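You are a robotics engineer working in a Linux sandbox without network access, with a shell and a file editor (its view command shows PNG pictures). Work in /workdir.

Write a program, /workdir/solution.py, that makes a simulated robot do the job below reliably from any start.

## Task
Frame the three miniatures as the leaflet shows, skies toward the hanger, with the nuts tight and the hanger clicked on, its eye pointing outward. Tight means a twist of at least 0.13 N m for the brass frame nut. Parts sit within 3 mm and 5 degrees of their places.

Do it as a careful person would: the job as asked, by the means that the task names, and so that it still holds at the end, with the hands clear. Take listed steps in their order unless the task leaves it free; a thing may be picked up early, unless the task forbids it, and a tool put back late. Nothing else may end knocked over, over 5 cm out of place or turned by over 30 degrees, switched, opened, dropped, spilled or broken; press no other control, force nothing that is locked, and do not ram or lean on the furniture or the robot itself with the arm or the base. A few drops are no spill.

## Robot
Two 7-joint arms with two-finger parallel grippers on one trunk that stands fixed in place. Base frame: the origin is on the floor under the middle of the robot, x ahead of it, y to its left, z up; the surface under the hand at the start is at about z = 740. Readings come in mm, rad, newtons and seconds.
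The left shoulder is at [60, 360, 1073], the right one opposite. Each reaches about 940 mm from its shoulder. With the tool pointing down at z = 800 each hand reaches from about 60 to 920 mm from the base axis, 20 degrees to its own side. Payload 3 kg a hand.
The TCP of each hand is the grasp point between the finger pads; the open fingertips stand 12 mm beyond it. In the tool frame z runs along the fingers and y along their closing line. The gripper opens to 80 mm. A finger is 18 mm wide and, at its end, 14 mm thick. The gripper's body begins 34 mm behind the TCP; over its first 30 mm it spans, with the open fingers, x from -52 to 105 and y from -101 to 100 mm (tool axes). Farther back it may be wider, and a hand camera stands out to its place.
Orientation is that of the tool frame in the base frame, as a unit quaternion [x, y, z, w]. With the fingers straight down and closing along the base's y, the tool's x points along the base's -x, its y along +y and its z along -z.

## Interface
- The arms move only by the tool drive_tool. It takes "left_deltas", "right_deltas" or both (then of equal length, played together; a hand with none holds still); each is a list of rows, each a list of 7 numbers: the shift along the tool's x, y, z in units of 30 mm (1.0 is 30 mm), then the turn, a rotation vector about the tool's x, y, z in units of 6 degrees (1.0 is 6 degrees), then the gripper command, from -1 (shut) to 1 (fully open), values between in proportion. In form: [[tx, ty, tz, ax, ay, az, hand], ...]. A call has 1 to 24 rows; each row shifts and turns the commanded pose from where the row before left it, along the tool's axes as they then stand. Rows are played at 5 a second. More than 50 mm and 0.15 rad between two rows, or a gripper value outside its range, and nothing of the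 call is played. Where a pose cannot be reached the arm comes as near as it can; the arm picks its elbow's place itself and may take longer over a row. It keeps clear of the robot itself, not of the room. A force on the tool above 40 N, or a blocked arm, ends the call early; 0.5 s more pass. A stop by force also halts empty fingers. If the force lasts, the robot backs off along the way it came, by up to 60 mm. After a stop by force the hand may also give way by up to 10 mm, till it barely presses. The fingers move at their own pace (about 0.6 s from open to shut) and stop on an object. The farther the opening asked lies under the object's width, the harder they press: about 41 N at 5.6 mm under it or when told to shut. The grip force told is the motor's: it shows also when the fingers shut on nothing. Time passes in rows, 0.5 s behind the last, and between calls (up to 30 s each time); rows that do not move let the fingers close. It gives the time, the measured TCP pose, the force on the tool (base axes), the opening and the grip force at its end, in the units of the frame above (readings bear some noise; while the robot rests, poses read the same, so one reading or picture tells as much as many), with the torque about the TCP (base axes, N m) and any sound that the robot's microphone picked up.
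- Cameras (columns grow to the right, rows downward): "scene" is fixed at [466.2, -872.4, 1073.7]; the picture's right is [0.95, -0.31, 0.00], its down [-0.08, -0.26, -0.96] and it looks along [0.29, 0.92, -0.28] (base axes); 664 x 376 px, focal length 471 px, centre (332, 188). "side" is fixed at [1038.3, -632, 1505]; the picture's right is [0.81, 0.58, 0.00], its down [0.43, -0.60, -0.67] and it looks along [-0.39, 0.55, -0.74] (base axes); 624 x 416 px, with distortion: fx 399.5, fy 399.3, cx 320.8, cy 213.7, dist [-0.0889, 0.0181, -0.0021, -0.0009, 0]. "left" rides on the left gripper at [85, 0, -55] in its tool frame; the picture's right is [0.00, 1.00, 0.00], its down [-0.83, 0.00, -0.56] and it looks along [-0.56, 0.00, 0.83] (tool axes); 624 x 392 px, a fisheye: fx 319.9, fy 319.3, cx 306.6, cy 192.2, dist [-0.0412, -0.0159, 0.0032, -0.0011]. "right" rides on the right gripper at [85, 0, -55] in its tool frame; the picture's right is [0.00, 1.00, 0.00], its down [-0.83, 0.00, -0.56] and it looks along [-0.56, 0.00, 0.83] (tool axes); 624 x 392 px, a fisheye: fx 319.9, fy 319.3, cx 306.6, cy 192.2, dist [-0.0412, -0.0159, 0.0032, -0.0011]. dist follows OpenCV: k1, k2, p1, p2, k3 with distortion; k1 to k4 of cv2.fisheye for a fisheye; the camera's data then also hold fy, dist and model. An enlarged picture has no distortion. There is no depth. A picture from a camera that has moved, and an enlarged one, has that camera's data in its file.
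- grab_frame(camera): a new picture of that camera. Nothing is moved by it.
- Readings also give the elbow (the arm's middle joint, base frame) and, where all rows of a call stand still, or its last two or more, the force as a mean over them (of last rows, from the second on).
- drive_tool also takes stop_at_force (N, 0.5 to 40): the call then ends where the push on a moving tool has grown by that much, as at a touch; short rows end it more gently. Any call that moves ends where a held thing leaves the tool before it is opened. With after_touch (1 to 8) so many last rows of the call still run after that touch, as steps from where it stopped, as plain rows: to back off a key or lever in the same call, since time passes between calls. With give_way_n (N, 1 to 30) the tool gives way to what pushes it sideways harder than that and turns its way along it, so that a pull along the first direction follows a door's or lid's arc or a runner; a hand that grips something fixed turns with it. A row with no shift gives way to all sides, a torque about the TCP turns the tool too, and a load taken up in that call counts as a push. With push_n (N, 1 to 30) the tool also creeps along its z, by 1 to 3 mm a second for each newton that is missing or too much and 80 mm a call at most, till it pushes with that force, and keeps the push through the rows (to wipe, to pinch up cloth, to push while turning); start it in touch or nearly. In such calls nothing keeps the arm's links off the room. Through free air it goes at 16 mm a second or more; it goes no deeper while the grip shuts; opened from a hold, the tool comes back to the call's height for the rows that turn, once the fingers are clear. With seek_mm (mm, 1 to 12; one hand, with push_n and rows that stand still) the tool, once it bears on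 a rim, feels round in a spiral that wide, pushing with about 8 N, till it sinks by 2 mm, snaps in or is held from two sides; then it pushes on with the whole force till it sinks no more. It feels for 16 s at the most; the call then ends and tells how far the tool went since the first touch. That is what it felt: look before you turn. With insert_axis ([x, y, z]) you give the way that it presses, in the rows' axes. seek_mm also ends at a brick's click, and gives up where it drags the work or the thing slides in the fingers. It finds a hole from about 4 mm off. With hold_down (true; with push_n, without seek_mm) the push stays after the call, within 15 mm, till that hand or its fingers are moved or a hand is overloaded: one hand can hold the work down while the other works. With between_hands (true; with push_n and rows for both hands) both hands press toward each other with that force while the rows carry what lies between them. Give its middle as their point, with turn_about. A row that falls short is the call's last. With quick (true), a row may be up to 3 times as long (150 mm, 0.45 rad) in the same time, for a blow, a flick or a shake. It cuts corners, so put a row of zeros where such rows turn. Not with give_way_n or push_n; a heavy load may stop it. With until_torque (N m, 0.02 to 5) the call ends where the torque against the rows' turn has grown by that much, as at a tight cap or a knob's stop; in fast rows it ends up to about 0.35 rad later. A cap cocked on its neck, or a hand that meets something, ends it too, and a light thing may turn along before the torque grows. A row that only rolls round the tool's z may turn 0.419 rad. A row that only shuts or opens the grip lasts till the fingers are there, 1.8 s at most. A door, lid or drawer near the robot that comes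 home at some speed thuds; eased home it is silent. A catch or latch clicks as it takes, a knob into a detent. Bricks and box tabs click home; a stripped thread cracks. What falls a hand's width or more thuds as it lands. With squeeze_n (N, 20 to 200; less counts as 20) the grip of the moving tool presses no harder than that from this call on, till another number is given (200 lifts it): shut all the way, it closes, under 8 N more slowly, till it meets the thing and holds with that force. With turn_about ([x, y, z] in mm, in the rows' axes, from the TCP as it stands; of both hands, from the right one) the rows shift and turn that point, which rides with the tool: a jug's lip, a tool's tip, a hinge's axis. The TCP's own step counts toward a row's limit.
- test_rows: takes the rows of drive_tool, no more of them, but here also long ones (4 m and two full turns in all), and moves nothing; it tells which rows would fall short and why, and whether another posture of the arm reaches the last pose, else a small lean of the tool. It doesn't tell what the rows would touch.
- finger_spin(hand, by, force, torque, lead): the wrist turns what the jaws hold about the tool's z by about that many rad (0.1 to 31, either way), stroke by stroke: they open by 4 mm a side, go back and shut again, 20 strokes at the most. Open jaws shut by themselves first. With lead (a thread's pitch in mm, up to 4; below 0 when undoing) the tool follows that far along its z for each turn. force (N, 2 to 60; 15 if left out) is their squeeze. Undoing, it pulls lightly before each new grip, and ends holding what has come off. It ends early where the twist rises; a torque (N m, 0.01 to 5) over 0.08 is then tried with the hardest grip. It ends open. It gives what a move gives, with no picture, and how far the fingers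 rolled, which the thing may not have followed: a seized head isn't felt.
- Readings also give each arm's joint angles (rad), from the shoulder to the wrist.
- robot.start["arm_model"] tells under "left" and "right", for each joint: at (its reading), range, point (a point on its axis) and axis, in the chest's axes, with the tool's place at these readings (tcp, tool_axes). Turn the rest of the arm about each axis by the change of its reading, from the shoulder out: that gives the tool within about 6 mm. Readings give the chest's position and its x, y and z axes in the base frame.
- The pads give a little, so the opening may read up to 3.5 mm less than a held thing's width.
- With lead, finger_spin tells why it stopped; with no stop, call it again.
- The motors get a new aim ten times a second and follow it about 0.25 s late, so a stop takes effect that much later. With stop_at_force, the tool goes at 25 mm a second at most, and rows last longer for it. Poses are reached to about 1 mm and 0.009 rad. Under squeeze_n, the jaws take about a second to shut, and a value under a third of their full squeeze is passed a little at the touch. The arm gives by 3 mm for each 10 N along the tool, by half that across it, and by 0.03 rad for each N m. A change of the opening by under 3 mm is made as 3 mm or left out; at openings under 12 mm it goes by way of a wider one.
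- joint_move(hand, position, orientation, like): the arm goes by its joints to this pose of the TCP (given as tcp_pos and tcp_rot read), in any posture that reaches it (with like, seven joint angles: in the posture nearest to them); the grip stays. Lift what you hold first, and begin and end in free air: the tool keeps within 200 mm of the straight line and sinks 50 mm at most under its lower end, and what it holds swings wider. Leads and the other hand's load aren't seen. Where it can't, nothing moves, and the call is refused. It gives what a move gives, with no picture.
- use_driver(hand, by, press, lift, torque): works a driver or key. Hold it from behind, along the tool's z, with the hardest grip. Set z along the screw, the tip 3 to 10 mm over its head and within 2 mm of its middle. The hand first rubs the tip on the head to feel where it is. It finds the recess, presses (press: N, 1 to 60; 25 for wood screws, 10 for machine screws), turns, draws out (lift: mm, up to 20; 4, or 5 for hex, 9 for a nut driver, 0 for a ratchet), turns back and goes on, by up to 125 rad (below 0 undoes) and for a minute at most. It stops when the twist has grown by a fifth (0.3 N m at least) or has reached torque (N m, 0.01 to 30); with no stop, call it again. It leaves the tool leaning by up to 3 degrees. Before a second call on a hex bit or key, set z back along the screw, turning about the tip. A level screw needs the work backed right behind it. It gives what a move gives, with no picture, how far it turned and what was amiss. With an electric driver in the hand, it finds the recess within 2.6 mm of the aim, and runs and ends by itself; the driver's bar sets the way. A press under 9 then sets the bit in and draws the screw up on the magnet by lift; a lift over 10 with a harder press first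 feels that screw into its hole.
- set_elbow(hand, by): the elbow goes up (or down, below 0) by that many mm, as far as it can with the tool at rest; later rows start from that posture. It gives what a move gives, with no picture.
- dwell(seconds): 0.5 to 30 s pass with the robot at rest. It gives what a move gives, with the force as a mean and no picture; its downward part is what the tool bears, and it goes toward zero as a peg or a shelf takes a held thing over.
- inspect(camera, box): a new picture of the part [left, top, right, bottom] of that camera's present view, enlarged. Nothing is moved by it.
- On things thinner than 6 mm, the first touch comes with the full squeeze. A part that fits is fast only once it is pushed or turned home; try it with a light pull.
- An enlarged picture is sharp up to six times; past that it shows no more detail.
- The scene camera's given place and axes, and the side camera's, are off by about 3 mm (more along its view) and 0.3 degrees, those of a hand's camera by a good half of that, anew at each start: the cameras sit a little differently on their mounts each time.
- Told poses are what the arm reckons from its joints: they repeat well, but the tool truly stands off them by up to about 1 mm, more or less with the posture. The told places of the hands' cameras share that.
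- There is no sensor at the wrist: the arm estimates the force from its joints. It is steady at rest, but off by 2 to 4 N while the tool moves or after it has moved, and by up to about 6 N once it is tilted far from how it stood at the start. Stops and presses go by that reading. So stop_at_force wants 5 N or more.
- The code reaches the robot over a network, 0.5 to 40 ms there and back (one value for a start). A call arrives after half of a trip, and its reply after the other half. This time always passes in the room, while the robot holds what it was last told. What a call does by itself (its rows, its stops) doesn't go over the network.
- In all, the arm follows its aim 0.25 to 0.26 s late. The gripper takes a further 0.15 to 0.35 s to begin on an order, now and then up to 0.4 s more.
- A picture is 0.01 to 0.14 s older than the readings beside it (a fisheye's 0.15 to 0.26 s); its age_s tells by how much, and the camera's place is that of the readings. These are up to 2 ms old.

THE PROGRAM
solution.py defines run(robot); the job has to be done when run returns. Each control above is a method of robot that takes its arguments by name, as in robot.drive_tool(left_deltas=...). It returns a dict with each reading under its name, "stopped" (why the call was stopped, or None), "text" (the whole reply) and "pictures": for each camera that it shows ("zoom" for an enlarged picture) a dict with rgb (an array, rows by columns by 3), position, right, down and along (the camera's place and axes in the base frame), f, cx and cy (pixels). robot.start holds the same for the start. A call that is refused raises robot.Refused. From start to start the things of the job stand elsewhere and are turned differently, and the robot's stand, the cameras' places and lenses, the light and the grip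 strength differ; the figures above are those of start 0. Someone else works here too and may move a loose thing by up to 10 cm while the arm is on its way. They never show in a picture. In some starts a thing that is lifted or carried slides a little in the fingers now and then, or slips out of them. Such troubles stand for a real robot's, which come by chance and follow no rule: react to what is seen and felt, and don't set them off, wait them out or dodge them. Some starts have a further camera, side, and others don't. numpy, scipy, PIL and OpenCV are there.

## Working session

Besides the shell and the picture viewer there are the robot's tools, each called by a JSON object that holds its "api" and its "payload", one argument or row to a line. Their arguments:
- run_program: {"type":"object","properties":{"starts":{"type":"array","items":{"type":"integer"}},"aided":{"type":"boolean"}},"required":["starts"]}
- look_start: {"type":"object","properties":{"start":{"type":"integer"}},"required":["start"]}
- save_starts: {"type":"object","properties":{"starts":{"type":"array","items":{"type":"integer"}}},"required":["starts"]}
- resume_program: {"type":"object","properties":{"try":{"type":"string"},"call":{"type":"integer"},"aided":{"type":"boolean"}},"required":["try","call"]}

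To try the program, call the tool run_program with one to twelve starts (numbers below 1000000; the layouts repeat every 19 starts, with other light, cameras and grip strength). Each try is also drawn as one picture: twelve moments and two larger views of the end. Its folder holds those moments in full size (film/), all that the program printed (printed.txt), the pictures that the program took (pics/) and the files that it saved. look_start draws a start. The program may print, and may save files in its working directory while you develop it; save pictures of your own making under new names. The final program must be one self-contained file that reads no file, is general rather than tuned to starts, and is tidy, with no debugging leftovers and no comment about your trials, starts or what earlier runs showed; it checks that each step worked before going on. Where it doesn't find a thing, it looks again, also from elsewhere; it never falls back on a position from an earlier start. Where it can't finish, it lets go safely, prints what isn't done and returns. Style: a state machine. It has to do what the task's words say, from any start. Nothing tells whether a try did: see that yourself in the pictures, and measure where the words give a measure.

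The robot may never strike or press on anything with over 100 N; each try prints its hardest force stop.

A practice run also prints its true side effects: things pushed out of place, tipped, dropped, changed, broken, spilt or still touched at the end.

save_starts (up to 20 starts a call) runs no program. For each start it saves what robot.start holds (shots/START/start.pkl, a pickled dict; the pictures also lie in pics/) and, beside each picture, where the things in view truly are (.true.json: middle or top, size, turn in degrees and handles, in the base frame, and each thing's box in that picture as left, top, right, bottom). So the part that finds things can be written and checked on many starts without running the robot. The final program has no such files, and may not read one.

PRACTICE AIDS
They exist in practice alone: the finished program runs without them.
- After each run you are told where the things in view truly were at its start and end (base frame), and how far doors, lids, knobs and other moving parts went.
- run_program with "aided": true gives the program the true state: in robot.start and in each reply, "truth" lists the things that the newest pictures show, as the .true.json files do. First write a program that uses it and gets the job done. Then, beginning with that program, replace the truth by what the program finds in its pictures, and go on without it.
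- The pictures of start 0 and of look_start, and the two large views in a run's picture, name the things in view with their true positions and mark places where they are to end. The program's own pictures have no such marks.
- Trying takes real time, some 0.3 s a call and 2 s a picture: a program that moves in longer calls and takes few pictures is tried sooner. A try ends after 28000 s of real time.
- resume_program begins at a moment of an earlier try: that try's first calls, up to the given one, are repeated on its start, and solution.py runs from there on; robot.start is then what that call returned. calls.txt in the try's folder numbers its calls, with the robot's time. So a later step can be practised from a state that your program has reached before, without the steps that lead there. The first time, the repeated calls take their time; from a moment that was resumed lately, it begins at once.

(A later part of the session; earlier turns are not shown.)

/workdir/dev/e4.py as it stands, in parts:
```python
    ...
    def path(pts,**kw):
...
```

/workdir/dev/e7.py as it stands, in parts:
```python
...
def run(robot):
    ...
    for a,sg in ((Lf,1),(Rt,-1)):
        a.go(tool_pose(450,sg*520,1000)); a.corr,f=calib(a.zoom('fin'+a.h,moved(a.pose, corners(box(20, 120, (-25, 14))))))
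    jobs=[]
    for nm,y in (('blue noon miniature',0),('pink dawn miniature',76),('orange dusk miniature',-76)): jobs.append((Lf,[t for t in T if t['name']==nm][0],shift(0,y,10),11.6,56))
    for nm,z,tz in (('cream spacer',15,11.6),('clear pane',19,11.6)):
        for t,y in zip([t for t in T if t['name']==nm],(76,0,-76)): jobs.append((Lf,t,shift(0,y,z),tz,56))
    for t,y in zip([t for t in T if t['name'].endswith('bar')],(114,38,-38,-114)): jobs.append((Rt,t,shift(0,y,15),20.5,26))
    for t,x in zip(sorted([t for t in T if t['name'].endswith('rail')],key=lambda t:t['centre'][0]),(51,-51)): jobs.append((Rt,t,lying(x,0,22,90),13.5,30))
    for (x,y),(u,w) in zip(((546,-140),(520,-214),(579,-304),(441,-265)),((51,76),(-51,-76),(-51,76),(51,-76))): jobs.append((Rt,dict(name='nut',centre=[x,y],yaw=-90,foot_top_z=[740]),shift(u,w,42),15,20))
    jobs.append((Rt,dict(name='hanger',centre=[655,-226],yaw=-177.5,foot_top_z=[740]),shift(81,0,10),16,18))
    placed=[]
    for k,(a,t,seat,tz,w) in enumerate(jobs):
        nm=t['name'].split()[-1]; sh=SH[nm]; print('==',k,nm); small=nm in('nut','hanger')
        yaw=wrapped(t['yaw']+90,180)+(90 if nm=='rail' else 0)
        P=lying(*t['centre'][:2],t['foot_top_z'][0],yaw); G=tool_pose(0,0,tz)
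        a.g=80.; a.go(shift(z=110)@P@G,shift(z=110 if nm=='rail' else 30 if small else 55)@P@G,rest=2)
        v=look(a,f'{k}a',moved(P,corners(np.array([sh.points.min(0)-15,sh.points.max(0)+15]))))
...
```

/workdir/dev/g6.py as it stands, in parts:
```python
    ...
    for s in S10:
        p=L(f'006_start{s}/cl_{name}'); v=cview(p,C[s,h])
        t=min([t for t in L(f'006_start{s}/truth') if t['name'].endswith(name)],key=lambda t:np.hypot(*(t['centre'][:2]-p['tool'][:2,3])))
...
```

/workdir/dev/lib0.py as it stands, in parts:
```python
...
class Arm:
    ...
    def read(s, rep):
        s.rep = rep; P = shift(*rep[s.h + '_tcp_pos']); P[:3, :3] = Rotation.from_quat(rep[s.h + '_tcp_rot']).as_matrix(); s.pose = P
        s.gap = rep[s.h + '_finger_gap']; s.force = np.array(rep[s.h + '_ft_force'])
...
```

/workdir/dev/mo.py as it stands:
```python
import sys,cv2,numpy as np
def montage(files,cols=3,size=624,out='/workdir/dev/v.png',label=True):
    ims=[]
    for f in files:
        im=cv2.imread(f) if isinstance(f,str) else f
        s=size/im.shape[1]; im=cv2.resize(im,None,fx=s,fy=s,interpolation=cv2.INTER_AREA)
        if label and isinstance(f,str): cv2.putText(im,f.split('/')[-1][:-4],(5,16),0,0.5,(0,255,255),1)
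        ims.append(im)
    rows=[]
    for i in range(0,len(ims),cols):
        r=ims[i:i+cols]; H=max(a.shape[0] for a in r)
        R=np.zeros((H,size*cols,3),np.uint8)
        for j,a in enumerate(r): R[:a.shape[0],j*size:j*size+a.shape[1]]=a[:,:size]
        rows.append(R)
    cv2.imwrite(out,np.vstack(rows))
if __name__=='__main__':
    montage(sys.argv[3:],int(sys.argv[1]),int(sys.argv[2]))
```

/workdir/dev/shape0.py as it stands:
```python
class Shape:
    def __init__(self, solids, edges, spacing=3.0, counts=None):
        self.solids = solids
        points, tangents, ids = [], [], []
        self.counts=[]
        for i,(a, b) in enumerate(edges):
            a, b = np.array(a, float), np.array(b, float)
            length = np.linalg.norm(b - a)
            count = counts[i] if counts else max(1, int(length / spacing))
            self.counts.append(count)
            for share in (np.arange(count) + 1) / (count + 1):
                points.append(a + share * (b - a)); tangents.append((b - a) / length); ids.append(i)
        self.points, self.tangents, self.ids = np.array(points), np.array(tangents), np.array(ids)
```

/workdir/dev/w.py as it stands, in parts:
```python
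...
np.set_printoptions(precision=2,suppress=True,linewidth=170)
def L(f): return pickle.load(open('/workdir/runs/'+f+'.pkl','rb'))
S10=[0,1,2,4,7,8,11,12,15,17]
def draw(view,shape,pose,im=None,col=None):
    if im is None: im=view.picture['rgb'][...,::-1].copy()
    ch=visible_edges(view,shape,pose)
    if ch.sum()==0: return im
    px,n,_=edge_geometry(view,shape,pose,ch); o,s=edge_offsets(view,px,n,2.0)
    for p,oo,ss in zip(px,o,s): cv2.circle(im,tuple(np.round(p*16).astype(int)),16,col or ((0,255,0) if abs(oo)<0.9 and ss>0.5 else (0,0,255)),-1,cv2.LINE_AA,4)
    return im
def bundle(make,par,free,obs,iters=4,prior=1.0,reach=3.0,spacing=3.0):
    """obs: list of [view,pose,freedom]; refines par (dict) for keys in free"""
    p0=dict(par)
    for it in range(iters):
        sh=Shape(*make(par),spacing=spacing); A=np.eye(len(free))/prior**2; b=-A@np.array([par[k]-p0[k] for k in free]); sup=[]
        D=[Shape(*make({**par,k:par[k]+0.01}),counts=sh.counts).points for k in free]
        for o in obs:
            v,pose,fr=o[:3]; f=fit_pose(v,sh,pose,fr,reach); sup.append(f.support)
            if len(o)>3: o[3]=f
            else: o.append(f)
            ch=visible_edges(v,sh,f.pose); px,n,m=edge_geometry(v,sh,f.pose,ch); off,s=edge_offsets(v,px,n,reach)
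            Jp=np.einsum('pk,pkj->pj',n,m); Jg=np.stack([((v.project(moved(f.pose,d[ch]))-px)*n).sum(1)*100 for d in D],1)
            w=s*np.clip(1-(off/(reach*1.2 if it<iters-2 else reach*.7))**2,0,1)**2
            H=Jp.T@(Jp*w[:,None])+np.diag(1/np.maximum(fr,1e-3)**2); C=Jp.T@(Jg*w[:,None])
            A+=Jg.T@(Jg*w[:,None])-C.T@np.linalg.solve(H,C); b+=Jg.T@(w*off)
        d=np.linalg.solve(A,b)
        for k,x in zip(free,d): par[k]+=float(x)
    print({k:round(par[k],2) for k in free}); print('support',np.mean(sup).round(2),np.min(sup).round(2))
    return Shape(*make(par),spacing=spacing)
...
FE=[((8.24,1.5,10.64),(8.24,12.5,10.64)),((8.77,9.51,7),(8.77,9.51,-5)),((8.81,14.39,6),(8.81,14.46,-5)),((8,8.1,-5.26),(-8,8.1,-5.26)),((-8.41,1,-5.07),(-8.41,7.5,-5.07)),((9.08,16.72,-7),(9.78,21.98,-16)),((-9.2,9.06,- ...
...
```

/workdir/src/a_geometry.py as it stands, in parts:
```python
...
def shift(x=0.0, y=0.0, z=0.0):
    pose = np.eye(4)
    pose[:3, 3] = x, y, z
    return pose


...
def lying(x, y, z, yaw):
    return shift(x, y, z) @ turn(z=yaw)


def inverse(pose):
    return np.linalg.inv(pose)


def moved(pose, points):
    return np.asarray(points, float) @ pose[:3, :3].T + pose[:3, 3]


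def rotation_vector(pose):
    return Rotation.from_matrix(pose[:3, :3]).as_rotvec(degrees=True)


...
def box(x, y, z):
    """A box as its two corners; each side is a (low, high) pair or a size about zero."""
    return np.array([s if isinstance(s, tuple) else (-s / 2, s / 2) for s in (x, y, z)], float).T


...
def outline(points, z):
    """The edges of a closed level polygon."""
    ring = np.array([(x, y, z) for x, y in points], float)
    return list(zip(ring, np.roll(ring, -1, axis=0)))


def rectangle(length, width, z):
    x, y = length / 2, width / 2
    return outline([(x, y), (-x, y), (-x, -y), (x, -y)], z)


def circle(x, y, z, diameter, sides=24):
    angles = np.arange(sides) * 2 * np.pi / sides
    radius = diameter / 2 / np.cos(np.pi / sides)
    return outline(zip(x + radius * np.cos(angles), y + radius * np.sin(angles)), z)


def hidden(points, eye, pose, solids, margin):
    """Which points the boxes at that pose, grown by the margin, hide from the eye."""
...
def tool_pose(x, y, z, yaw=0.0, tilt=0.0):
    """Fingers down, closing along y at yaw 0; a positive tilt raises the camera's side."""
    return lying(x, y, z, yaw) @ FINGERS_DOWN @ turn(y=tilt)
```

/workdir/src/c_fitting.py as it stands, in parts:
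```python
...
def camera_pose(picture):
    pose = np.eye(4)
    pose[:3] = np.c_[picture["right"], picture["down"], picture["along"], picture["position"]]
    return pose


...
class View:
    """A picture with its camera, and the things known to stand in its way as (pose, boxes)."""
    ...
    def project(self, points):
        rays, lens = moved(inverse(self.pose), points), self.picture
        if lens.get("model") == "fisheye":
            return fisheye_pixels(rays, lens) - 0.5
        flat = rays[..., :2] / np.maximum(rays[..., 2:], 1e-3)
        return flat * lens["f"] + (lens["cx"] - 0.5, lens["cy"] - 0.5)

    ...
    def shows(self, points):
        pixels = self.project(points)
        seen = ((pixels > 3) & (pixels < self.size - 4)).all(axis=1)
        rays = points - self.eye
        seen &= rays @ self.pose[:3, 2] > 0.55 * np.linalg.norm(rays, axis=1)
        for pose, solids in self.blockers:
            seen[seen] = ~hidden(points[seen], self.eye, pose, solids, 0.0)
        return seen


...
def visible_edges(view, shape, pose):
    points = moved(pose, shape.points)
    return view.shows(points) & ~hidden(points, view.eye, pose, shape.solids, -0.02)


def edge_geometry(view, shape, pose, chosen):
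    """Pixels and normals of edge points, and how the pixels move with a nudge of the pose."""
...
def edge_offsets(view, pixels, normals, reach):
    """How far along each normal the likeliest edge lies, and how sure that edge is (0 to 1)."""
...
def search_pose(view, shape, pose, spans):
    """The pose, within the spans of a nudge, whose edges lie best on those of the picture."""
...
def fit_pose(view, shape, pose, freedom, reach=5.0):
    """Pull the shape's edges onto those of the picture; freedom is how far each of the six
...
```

View /workdir/dev/v.png

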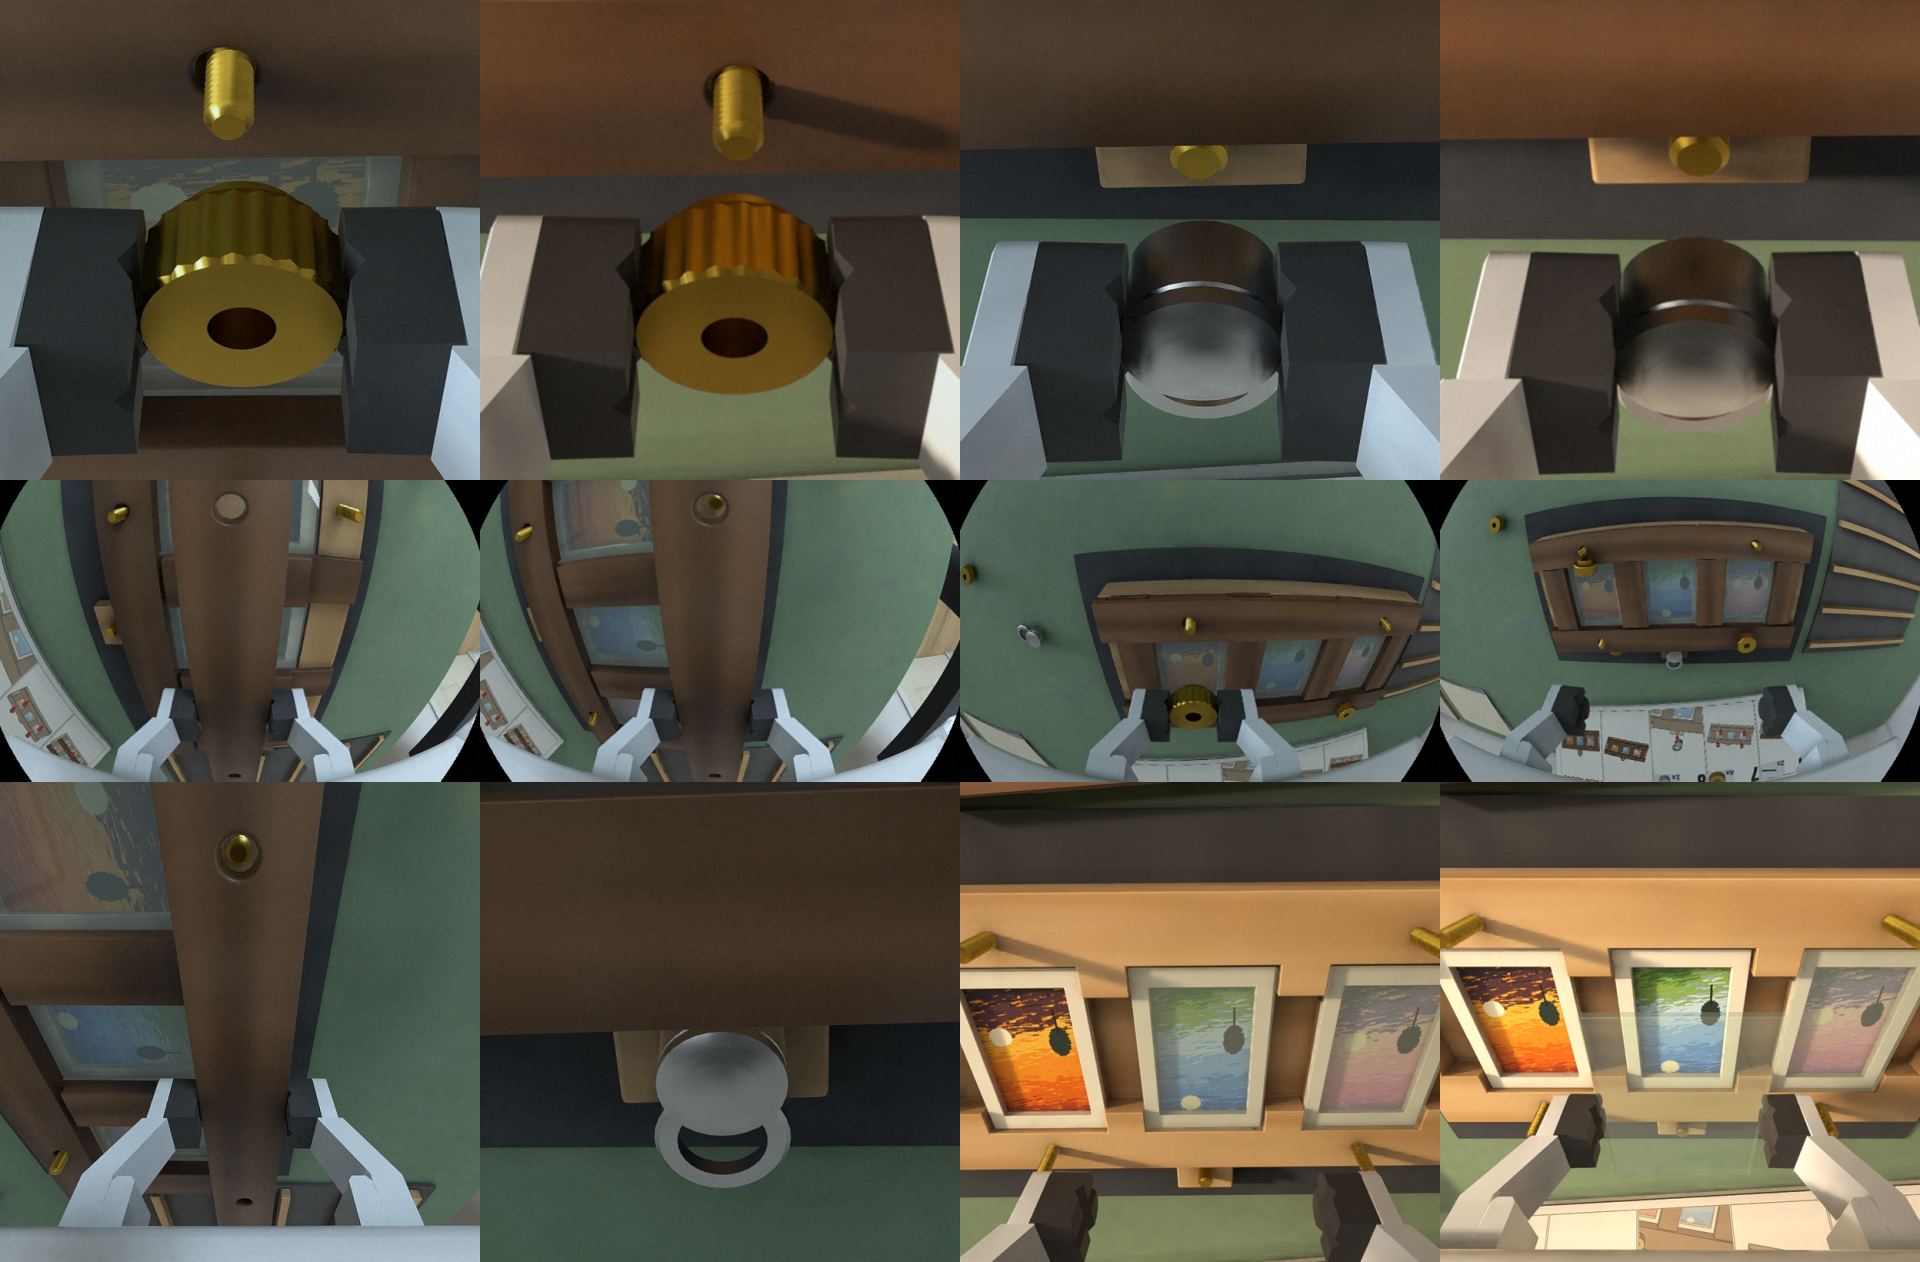

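```bash
cd /workdir; cat > dev/t.py <<'E'
import re,numpy as np
for r in ('008_start15','008_start34','008_start53'):
    out=[]
    for blk in open(f'runs/{r}/printed.txt').read().split('== ')[1:16]:
        k=int(blk.split()[0]); f=lambda tag,i=2:[float(m.split()[i]) for m in re.findall(tag+r'[^\[]*\[([^\]]*)\]',blk)][0]
        seat=[10,15,19,14,14][k//3] if k<13 else 22; src=752 if k<9 else 740
        print(r[-2:],k,'part dz %.1f grasp-src %.1f seat-true %.1f frame dz %.1f -> seat-visual %.1f'%(f(' part'),f(' shut')-src,f(' lowered')-742-seat,f(' frame'),f(' lowered')-742-seat-f(' frame')))
E
python3 dev/t.py; grep -h touch runs/007*/printed.txt | grep '^touch' | cut -c1-60; grep -il sound runs/008*/calls.txt; tail -22 runs/008_start34/calls.txt | cut -c1-150 | head -12
```

```text
15 0 part dz -0.9 grasp-src 11.7 seat-true 12.2 frame dz -1.2 -> seat-visual 13.5
15 1 part dz -0.7 grasp-src 11.6 seat-true 12.3 frame dz -1.0 -> seat-visual 13.3
15 2 part dz -0.8 grasp-src 11.6 seat-true 12.4 frame dz -1.1 -> seat-visual 13.5
15 3 part dz -1.0 grasp-src 10.1 seat-true 12.7 frame dz -1.3 -> seat-visual 14.0
15 4 part dz -0.8 grasp-src 11.8 seat-true 17.6 frame dz -0.6 -> seat-visual 18.2
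15 5 part dz -1.0 grasp-src 10.4 seat-true 16.6 frame dz -1.1 -> seat-visual 17.7
15 6 part dz -1.4 grasp-src 10.1 seat-true 12.1 frame dz -0.8 -> seat-visual 12.9
15 7 part dz -1.3 grasp-src 11.1 seat-true 12.1 frame dz -0.8 -> seat-visual 12.9
15 8 part dz -1.5 grasp-src 10.8 seat-true 11.7 frame dz -0.3 -> seat-visual 12.0
15 9 part dz -1.7 grasp-src 18.6 seat-true 20.1 frame dz -1.9 -> seat-visual 22.0
15 10 part dz -1.1 grasp-src 19.7 seat-true 30.3 frame dz -0.9 -> seat-visual 31.2
15 11 part dz -1.5 grasp-src 19.0 seat-true 21.6 frame dz -1.1 -> seat-visual 22.7
15 12 part dz -1.4 grasp-src 20.4 seat-true 21.1 frame dz -1.2 -> seat-visual 22.3
15 13 part dz -1.2 grasp-src 13.6 seat-true 20.5 frame dz -1.4 -> seat-visual 21.9
15 14 part dz -1.1 grasp-src 29.2 seat-true 27.0 frame dz -1.4 -> seat-visual 28.4
34 0 part dz -1.3 grasp-src 10.9 seat-true 12.0 frame dz -1.4 -> seat-visual 13.4
34 1 part dz -1.3 grasp-src 9.5 seat-true 12.2 frame dz -1.2 -> seat-visual 13.4
34 2 part dz -1.1 grasp-src 12.2 seat-true 12.4 frame dz -1.6 -> seat-visual 14.0
34 3 part dz -1.2 grasp-src 11.2 seat-true 12.2 frame dz -1.6 -> seat-visual 13.8
34 4 part dz -1.3 grasp-src 11.5 seat-true 16.4 frame dz -1.8 -> seat-visual 18.2
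34 5 part dz -1.0 grasp-src 10.4 seat-true 11.9 frame dz -1.4 -> seat-visual 13.3
34 6 part dz -1.7 grasp-src 9.6 seat-true 11.7 frame dz -1.3 -> seat-visual 13.0
34 7 part dz -1.6 grasp-src 9.8 seat-true 12.1 frame dz -1.7 -> seat-visual 13.8
34 8 part dz -1.9 grasp-src 11.4 seat-true 12.0 frame dz -1.5 -> seat-visual 13.5
34 9 part dz -1.1 grasp-src 18.8 seat-true 20.1 frame dz -0.9 -> seat-visual 21.0
34 10 part dz -1.2 grasp-src 20.0 seat-true 20.2 frame dz -0.9 -> seat-visual 21.1
34 11 part dz -1.2 grasp-src 19.2 seat-true 19.5 frame dz -1.2 -> seat-visual 20.7
34 12 part dz -1.5 grasp-src 20.0 seat-true 21.0 frame dz -1.0 -> seat-visual 22.0
34 13 part dz -1.3 grasp-src 13.2 seat-true 13.5 frame dz -0.8 -> seat-visual 14.3
34 14 part dz -1.1 grasp-src 14.2 seat-true 14.4 frame dz -1.3 -> seat-visual 15.7
53 0 part dz -0.5 grasp-src 11.8 seat-true 12.3 frame dz -1.2 -> seat-visual 13.5
53 1 part dz -0.6 grasp-src 10.7 seat-true 12.5 frame dz -1.3 -> seat-visual 13.8
53 2 part dz -0.7 grasp-src 10.5 seat-true 12.7 frame dz -1.1 -> seat-visual 13.8
53 3 part dz 0.5 grasp-src 11.0 seat-true 12.8 frame dz -1.0 -> seat-visual 13.8
53 4 part dz -0.7 grasp-src 11.7 seat-true 12.0 frame dz -1.3 -> seat-visual 13.3
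53 5 part dz -0.7 grasp-src 12.6 seat-true 12.7 frame dz -0.8 -> seat-visual 13.5
53 6 part dz -1.0 grasp-src 11.9 seat-true 13.3 frame dz -0.7 -> seat-visual 14.0
53 7 part dz -1.0 grasp-src 11.3 seat-true 12.7 frame dz -1.1 -> seat-visual 13.8
53 8 part dz -1.2 grasp-src 9.3 seat-true 12.3 frame dz -0.8 -> seat-visual 13.1
53 9 part dz -1.1 grasp-src 20.4 seat-true 20.8 frame dz -1.1 -> seat-visual 21.9
53 10 part dz -1.3 grasp-src 19.7 seat-true 21.2 frame dz -1.2 -> seat-visual 22.4
53 11 part dz -0.9 grasp-src 21.7 seat-true 23.7 frame dz -1.0 -> seat-visual 24.7
53 12 part dz -1.5 grasp-src 21.7 seat-true 24.1 frame dz -0.9 -> seat-visual 25.0
53 13 part dz -0.7 grasp-src 15.7 seat-true 16.5 frame dz -0.2 -> seat-visual 16.7
53 14 part dz -0.6 grasp-src 15.4 seat-true 15.4 frame dz -0.6 -> seat-visual 16.0
touch t 10.7 [ 599.4 -400.1  752.1] yaw -0.0 F [ 0.1 -1.7 -0
touch t 10.7 [ 599.8 -400.   752.1] yaw -0.1 F [ 0.8 -0.8  1
touch t 10.9 [ 599.3 -399.8  752.7] yaw -0.1 F [-1.1 -2.4  0
touch t 12.7 [ 600.  -399.9  751.4] yaw -0.0 F [-1.9  0.8  1
402 751.5 s drive_tool
403 754.6 s drive_tool
404 754.6 s grab_frame
405 755.7 s drive_tool
406 755.8 s inspect
407 757.6 s drive_tool
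408 759.3 s drive_tool
409 761.0 s drive_tool
410 762.8 s drive_tool
411 764.5 s drive_tool
412 764.5 s inspect
413 766.7 s drive_tool
```

```bash
cd /workdir
cat > src/b_parts.py <<'E'

# ------------------------------------------------------------------ the kit and the hand

class Shape:
    """The boxes that a thing fills, and points along its edges. Posts are upright cylinders,
    (x, y, diameter, bottom, top), whose sides show as edges only where a look grazes them."""

    def __init__(self, solids, edges, posts=(), spacing=2.0):
        lines = [(a, b, (0, 0)) for a, b in edges]
        for (x, y, diameter, *heights), angle in itertools.product(posts, np.radians(range(0, 360, 10))):
            outward = np.array([np.cos(angle), np.sin(angle)])
            lines.append((*[(*((x, y) + outward * diameter / 2), z) for z in heights], outward))
        rows = []
        for start, end, outward in lines:
            way = np.subtract(end, start)
            length = np.linalg.norm(way)
            shares = np.linspace(0, 1, max(1, int(length / spacing)) + 2)[1:-1]
            rows += [(*(start + share * way), *(way / length), *outward) for share in shares]
        self.solids = solids
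        self.points, self.tangents, self.outward = np.split(np.array(rows), [3, 6], axis=1)


def cylinder(x, y, diameter, z):
    """Boxes that nearly fill an upright cylinder."""
    return [box(diameter * np.cos(angle), diameter * np.sin(angle), z) + (x, y, 0)
            for angle in np.radians([15, 30, 45, 60, 75])]


def finger_shape(gap):
    edges = [((8.24, 1.5, 12.0), (8.24, 12.5, 12.0)), ((8.77, 9.51, 8.3), (8.77, 9.51, -3.6)),
             ((8.81, 14.39, 7.3), (8.81, 14.46, -3.6)), ((8.0, 8.1, -3.91), (-8.0, 8.1, -3.91)),
             ((-8.41, 1.0, -3.72), (-8.41, 7.5, -3.72)), ((9.08, 16.72, -5.65), (9.78, 21.98, -14.65)),
             ((-9.2, 9.06, -5.65), (-10.01, 14.28, -14.65))]
    return Shape([], [[(x, side * (gap / 2 + y - 0.05), z) for x, y, z in edge]
                      for edge in edges for side in (-1, 1)], spacing=0.7)


def hand_blockers(gap):
    """What the hand hides from its own camera."""
    finger = [box(20, (-1, 15.5), (-10, 13.3)), box(22, (8, 23), (-14, -2)), box(24, (13, 30), (-40, -10))]
    return [box((-45, 23), 200, (-100, -30.5))] + both_fingers(finger, gap)


def both_fingers(solids, gap):
    return [np.sort((solid + (0, gap / 2, 0)) * (1, side, 1), axis=0) for solid in solids for side in (-1, 1)]

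E
python3 - <<'E'
s=open('/workdir/src/c_fitting.py').read()
s=s.replace('''    points = moved(pose, shape.points)
    return view.shows(points) & ~hidden(points, view.eye, pose, shape.solids, -0.02)
''','''    sight = (moved(inverse(pose), view.eye) - shape.points)[:, :2]
    seen = np.abs((sight * shape.outward).sum(axis=1)) <= np.sin(np.radians(5)) * np.hypot(*sight.T)
    points = moved(pose, shape.points[seen])
    seen[seen] = view.shows(points) & ~hidden(points, view.eye, pose, shape.solids, -0.02)
    return seen
''').replace("> 0.55 * np","> 0.58 * np")
open('/workdir/src/c_fitting.py','w').write(s)
E
cat > dev/x.py <<'E'
import sys,pickle,glob,time,functools,os; sys.path.insert(0,'/workdir/dev')
for f in sorted(glob.glob('/workdir/src/*.py')): exec(compile(open(f).read(),f,'exec'))
from mo import montage
np.set_printoptions(precision=2,suppress=True,linewidth=170)
_w=open('/workdir/dev/w.py').read(); exec(_w[_w.index('def L(f)'):_w.index('def bundle')])
@functools.cache
def corr(run,hand):
    p=L(f'{run}/fin80_{hand}' if run.startswith('006') else f'{run}/fin{hand}')
    v=View(p,p['mount']); sh=finger_shape(p['gap'])
    P=search_pose(v,sh,np.eye(4),[6,6,6,0,0,0]); P=search_pose(v,sh,P,[1,1,1,0,0,0]); f=fit_pose(v,sh,P,[2,2,2,.2,.2,.2],4)
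    assert f.support>.7,(run,hand,f.support)
    return inverse(p['mount'])@inverse(f.pose)@p['mount']
def V(n):
    p=L(n); return View(p,camera_pose(p)@corr(n.split('/')[0],p['hand']),[(p['tool'],hand_blockers(p['gap']))])
def bundle(make,par,free,obs,iters=4,prior=1.0,reach=3.0):
    p0=dict(par)
    for it in range(iters):
        sh=make(par); A=np.eye(len(free))/prior**2; b=-A@np.array([par[k]-p0[k] for k in free]); sup=[]; D=[]
        for k in free:
            d=make({**par,k:par[k]+1e-3}).points
            D.append(d if d.shape==sh.points.shape else 2*sh.points-make({**par,k:par[k]-1e-3}).points)
        for o in obs:
            v,pose,fr=o[:3]; f=fit_pose(v,sh,pose,fr,reach); sup.append(f.support); o[3:]=[f]
            ch=visible_edges(v,sh,f.pose); px,n,m=edge_geometry(v,sh,f.pose,ch); off,s=edge_offsets(v,px,n,reach)
            Jp=np.einsum('pk,pkj->pj',n,m); Jg=np.stack([((v.project(moved(f.pose,d[ch]))-px)*n).sum(1)*1e3 for d in D],1)
            w=s*np.clip(1-(off/(reach*1.2 if it<iters-2 else reach*.7))**2,0,1)**2
            H=Jp.T@(Jp*w[:,None])+np.diag(1/np.maximum(fr,1e-3)**2); C=Jp.T@(Jg*w[:,None])
            A+=Jg.T@(Jg*w[:,None])-C.T@np.linalg.solve(H,C); b+=Jg.T@(w*off)
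        for k,x in zip(free,np.linalg.solve(A,b)): par[k]+=float(x)
    print({k:round(par[k],2) for k in free},'support',np.mean(sup).round(2),np.min(sup).round(2))
    return make(par)
def near_truth(v,name):
    c=[t for t in v.picture['truth'] if t['name'].endswith(name)]; tcp=v.picture['tool'][:3,3]
    t=min(c,key=lambda t:np.hypot(*(t['centre']-tcp)[:2]))
    P=lying(*t['centre'][:2],t['foot_top_z'][0],t['yaw']+90*(name!='rail'))
    return P@shift(-15) if name=='back' else P
R7=[f'007_start{s}' for s in (15,34,53,72)]; R8=[f'008_start{s}' for s in (15,34,53)]; R6=[f'006_start{s}' for s in S10]
E
cat > dev/t.py <<'E'
exec(open('/workdir/dev/x.py').read())
def flat(p): return Shape([box(p['L'],p['W'],(p['b'],p['t']))],rectangle(p['L'],p['W'],p['t'])+rectangle(p['L'],p['W'],p['b']))
def spacer(p):
    L_,W,z,l,w=p['L']/2,p['W']/2,(p['b'],p['t']),p['l']/2,p['w']/2
    return Shape([box((l,L_),2*W,z),box((-L_,-l),2*W,z),box(2*L_,(w,W),z),box(2*L_,(-W,-w),z)],sum([rectangle(2*a,2*b,h) for a,b in((L_,W),(l,w)) for h in z],[]))
def bar(p):
    s=[box(56,18,(0,p['z1'])),box(p['L'],p['W'],(p['z1'],p['z2'])),box(p['l'],p['W'],(p['z1'],p['H']))]
    e=rectangle(p['L'],p['W'],p['z1'])+rectangle(p['l'],p['W'],p['H'])
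    for g in (-1,1): e+=outline([(g*p['l']/2,p['W']/2),(g*p['L']/2,p['W']/2),(g*p['L']/2,-p['W']/2),(g*p['l']/2,-p['W']/2)],p['z2'])
    return Shape(s,e)
def rail(p): return Shape([box(p['L'],p['W'],(0,p['H']))],rectangle(p['L'],p['W'],p['H'])+circle(76,0,p['H'],p['d'],16)+circle(-76,0,p['H'],p['d'],16))
ims=[]
for nm,ks,make,par,free in (('miniature',(0,1,2),flat,dict(L=79.7,W=55.7,b=.2,t=4.8),'L W b t'),('spacer',(3,4,5),spacer,dict(L=79.7,W=55.7,l=64.1,w=42.1,b=.2,t=3.8),'L W l w b t'),('pane',(6,7,8),flat,dict(L=79.7,W=55.7,b=.2,t=2.8),'L W b t'),('bar',(9,10,11,12),bar,dict(L=131.7,W=25.7,H=16.8,l=70.6,z1=7.2,z2=11.8),'L W H l z1 z2'),('rail',(13,14),rail,dict(L=273.7,W=29.7,H=9.8,d=7.6),'L W H d')):
    obs=[]
    for n in [f'{r}/cl_{nm}' for r in R6]+[f'{r}/{k}a' for r in R7 for k in ks]:
        v=V(n); P=near_truth(v,nm); sh=make(par); P=search_pose(v,sh,P,[3,3,0,0,0,1]); P=search_pose(v,sh,P,[1,.5,0,0,0,.3]); obs.append([v,P,[2,2,.4,.15,.15,1]])
    sh=bundle(make,par,free.split(),obs,iters=6,prior=.1)
    d=np.array([o[3].pose[2,3]-o[1][2,3] for o in obs]); print(nm,'dz',d.mean().round(2),d.std().round(2))
    ims.append(draw(obs[12][0],sh,obs[12][3].pose))
montage(ims[1:4],3,624)
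E
python3 dev/t.py
```

```text
{'L': 78.76, 'W': 55.11, 'b': 0.36, 't': 4.79} support 0.98 0.96
miniature dz -0.18 0.29
{'L': 79.44, 'W': 55.4, 'l': 63.65, 'w': 41.59, 'b': -0.18, 't': 3.15} support 0.9 0.73
spacer dz -0.41 0.11
{'L': 79.03, 'W': 54.88, 'b': 0.69, 't': 2.6} support 0.89 0.69
pane dz 0.15 0.39
{'L': 130.72, 'W': 25.71, 'H': 16.12, 'l': 70.03, 'z1': 7.19, 'z2': 11.28} support 0.89 0.7
bar dz -0.57 0.45
{'L': 273.2, 'W': 29.76, 'H': 9.12, 'd': 7.37} support 0.99 0.97
rail dz -0.58 0.44
```

View /workdir/dev/v.png

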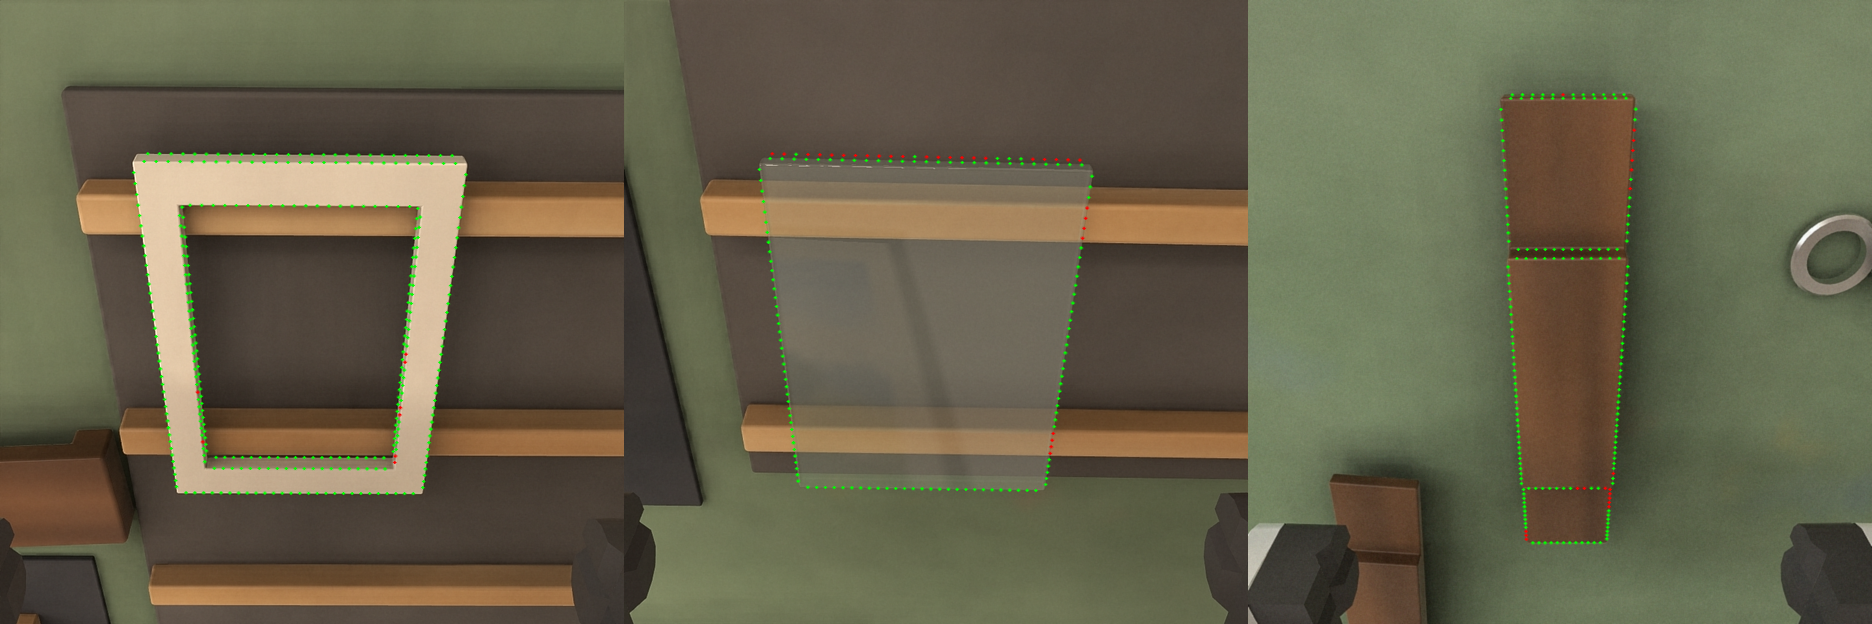

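```bash
cd /workdir; python3 - <<'E'
s=open('/workdir/src/b_parts.py').read()
a=s.index("    edges = [((8.24"); b=s.index("    return Shape([], [[(x, side")
s=s[:a]+'''    edges = [((8.24, 1.5, 9.29), (8.24, 12.5, 9.29)), ((8.77, 9.51, 5.6), (8.77, 9.51, -6.3)),
             ((8.81, 14.39, 4.6), (8.81, 14.46, -6.3)), ((8.0, 8.1, -6.61), (-8.0, 8.1, -6.61)),
             ((-8.41, 1.0, -6.42), (-8.41, 7.5, -6.42)), ((9.08, 16.72, -8.35), (9.78, 21.98, -17.35)),
             ((-9.2, 9.06, -8.35), (-10.01, 14.28, -17.35))]
'''+s[b:]
s=s.replace("[box(20, (-1, 15.5), (-10, 13.3)), box(22, (8, 23), (-14, -2)), box(24, (13, 30), (-40, -10))]","[box(20, (-1, 15.5), (-12.5, 12.5)), box(22, (8, 23), (-16.5, -4.5)), box(24, (13, 30), (-42, -12.5))]").replace("(-100, -30.5)","(-100, -33)")
open('/workdir/src/b_parts.py','w').write(s)
E
cat >> dev/t.py <<'E'
def frame(p):
    T=p['T']; a,c,w,e=p['a'],p['c'],p['w'],p['e']
    half=[(c,-e)]
    for m in (-76,0,76): half+=[(c,m-w),(a,m-w),(a,m+w),(c,m+w)]
    half+=[(c,e)]
    edges=outline(half+[(-x,-y) for x,y in half],T)+rectangle(p['L'],p['W'],T)+rectangle(p['L'],p['W'],p['b'])
    edges+=outline([(66,-p['tw']),(p['tx'],-p['tw']),(p['tx'],p['tw']),(66,p['tw'])],p['tz'])[:3]
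    return Shape([box(p['L'],p['W'],(0,T)),box((66,p['tx']),2*p['tw'],(0,p['tz']))],edges,[(x,y,p['sd'],22,40) for x in (-51,51) for y in (-76,76)],3)
par=dict(T=21.7,a=40.75,c=28.6,w=28.75,e=123.35,L=131.7,W=273.7,b=.5,tw=15.9,tx=95.8,tz=9.7); obs=[]
for n in [f'{r}/{k}{c}' for r in R7+R8 for k in range(3) for c in 'bd']+[f'{r}/{k}b' for r in R8 for k in range(3,9)]:
    v=V(n); P=near_truth(v,'back'); sh=frame(par)
    if n[-1]=='b': v.blockers.append((v.picture['tool'],[box(84,60,(5,13))]))
    P=search_pose(v,sh,P,[2,2,0,0,0,1]); P=search_pose(v,sh,P,[.5,.5,0,0,0,.3]); obs.append([v,P,[2,2,.4,.2,.2,1]])
sh=bundle(frame,par,list(par),obs,iters=4,prior=.1)
d=np.array([[o[3].pose[2,3]-742,*rotation_vector(inverse(o[1])@o[3].pose)[:2]] for o in obs]); print('frame dz',d.mean(0),d.std(0))
E
python3 dev/t.py
```

```text
{'L': 79.74, 'W': 55.89, 'b': 0.7, 't': 5.24} support 0.96 0.55
miniature dz 0.41 0.28
{'L': 79.86, 'W': 55.96, 'l': 63.97, 'w': 42.02, 'b': 0.8, 't': 4.2} support 0.94 0.89
spacer dz 0.45 0.21
{'L': 79.89, 'W': 55.86, 'b': 0.6, 't': 2.71} support 0.98 0.96
pane dz 0.48 0.33
{'L': 131.75, 'W': 25.96, 'H': 16.85, 'l': 70.53, 'z1': 7.47, 'z2': 11.9} support 0.89 0.69
bar dz 0.07 0.3
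{'L': 273.68, 'W': 29.89, 'H': 10.33, 'd': 7.49} support 0.98 0.96
rail dz 0.21 0.4Traceback (most recent call last):
  File "/workdir/dev/t.py", line 31, in <module>
    v=V(n); P=near_truth(v,'back'); sh=frame(par)
                                       ~~~~~^^^^^
  File "/workdir/dev/t.py", line 28, in frame
    return Shape([box(p['L'],p['W'],(0,T)),box((66,p['tx']),2*p['tw'],(0,p['tz']))],edges,[(x,y,p['sd'],22,40) for x in (-51,51) for y in (-76,76)],3)
                                                                                                ~^^^^^^
KeyError: 'sd'
```

```bash
cd /workdir; (echo "exec(open('/workdir/dev/x.py').read())"; sed -n '/^def frame/,$p' dev/t.py | sed "s/tz=9.7)/tz=9.7,sd=5.8)/") > dev/t2.py; cat >> dev/t2.py <<'E'
ims=[]
def stud(p): return Shape(cylinder(0,0,p['d'],(-10,p['z']))+cylinder(0,0,p['t'],(-10,0)),circle(0,0,0,p['t'],16)+circle(0,0,p['z'],p['d'],24),[(0,0,p['d'],-9,-2)],.5)
def peg(p): return Shape(cylinder(0,0,p['d'],(0,p['z']))+cylinder(0,0,p['t'],(0,p['H'])),circle(0,0,p['H'],p['t'],24)+circle(0,0,p['z'],p['d'],32)+outline([(-15,-15.9),(14.8,-15.9),(14.8,15.9),(-15,15.9)],-.3)[:3],[(0,0,p['d'],0,9)],.7)
def nut(p): return Shape(cylinder(0,0,20,(4,13)),circle(0,0,14,p['d'],48)+circle(0,0,14,p['h'],24)+circle(0,0,p['z0'],p['D'],24))
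def hanger(p): return Shape(cylinder(0,0,p['d'],(0,p['H'])),circle(0,0,p['H'],p['t'],48)+circle(0,0,p['b'],p['d'],48)+circle(0,0,p['g'],p['d'],32)+circle(p['c'],0,p['zr'],p['o'],48)+circle(p['c'],0,p['zr'],p['i'],36),[(0,0,p['d'],0,11)],1)
def go(make,par,items,spans,fr):
    obs=[]
    for v,P in items:
        sh=make(par); P=search_pose(v,sh,P,spans); P=search_pose(v,sh,P,np.array(spans)/5); obs.append([v,P,fr])
    sh=bundle(make,par,list(par),obs,iters=6,prior=.3,reach=5); print(' dz',np.array([o[3].pose[2,3]-o[1][2,3] for o in obs]),np.array([o[3].support for o in obs]))
    for o in (obs[0],obs[1],obs[-2],obs[-1]):
        im=draw(o[0],sh,o[3].pose); px=o[0].project(moved(o[3].pose,sh.points)); c=(px.min(0)+px.max(0))/2; r=int(np.ptp(px,axis=0).max()*.6)
        ims.append(cv2.resize(cv2.getRectSubPix(im,(2*r,2*r),tuple(map(float,c))),(400,400),interpolation=cv2.INTER_CUBIC))
    return obs
it=[]
for r in R8[1:]:
    for k,s in zip(range(15,19),((51,76),(-51,-76),(-51,76),(51,-76))):
        v=V(f'{r}/{k}b'); it.append((v,near_truth(V(f'{r}/{k}bf'),'back')@shift(*s,42)))
go(stud,dict(d=5.8,t=3.8,z=-2),it,[4,4,0,0,0,0],[2,2,.1,0,0,0])
it=[]
for r in R7:
    for y in (90,180):
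        v=V(f'{r}/peg{y}'); it.append((v,near_truth(V(f'{r}/14d'),'back')@shift(81,0,10)))
go(peg,dict(d=8,t=5.8,z=9,H=10),it,[4,4,0,0,0,1],[2,2,.1,0,0,1])
go(nut,dict(d=19.5,h=6.6,z0=5,D=20.7),[(V(f'{r}/nut{y}'),lying(580.5,-303,740,0)) for r in R7 for y in (0,180)]+[(v,v.picture['tool']@inverse(tool_pose(0,0,14.5))) for v in [V(f'{r}/{k}b') for r in R8 for k in (15,16)]],[3,3,0,0,0,0],[2,2,.4,0,0,0])
go(hanger,dict(d=18,t=18,H=13,b=.2,g=10.3,c=18,o=19.4,i=13.7,zr=4),[(V(f'{r}/hanger{y}'),lying(655.5,-226,740,-87.5)) for r in R7 for y in (0,90)]+[(v,v.picture['tool']@inverse(tool_pose(0,0,15.2))) for v in [V(f'{r}/19b') for r in R8]],[3,3,0,0,0,0],[2,2,.3,0,0,1])
montage(ims,4,400)
E
python3 dev/t2.py
```

```text
{'T': 22.24, 'a': 40.72, 'c': 28.58, 'w': 28.84, 'e': 123.54, 'L': 131.55, 'W': 273.91, 'b': 0.24, 'tw': 15.92, 'tx': 95.93, 'tz': 9.98, 'sd': 5.93} support 0.96 0.91
frame dz [ 0.21 -0.01 -0.14] [0.32 0.06 0.08]
{'d': 6.04, 't': 4.01, 'z': -1.51} support 0.78 0.38
 dz [ 0.02 -0.    0.03  0.03 -0.02 -0.01  0.03 -0.03] [0.94 0.97 0.94 0.96 0.57 0.38 0.96 0.52]
{'d': 7.98, 't': 5.89, 'z': 8.72, 'H': 9.88} support 0.52 0.43
 dz [ 0.01  0.39  0.21 -0.12  0.02  0.05  0.2   0.08] [0.48 0.55 0.55 0.63 0.48 0.47 0.55 0.43]
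{'d': 19.53, 'h': 6.6, 'z0': 5.47, 'D': 20.34} support 0.86 0.25
 dz [ 0.34  0.19  0.37  0.33  0.25  0.56  0.03  0.04 -0.6  -0.36  0.01 -0.55 -0.01 -0.93] [1.   1.   0.95 0.98 0.87 0.95 0.95 0.99 0.43 0.96 0.9  0.91 0.25 0.88]
{'d': 17.64, 't': 17.67, 'H': 15.15, 'b': 2.99, 'g': 12.4, 'c': 17.57, 'o': 19.25, 'i': 13.62, 'zr': 6.07} support 0.68 0.39
 dz [ 1.9   1.71  2.15  1.79  1.21  1.86  1.63  1.49  0.35  0.43 -0.04] [0.7  0.87 0.64 0.89 0.5  0.68 0.7  0.78 0.39 0.69 0.61]
```

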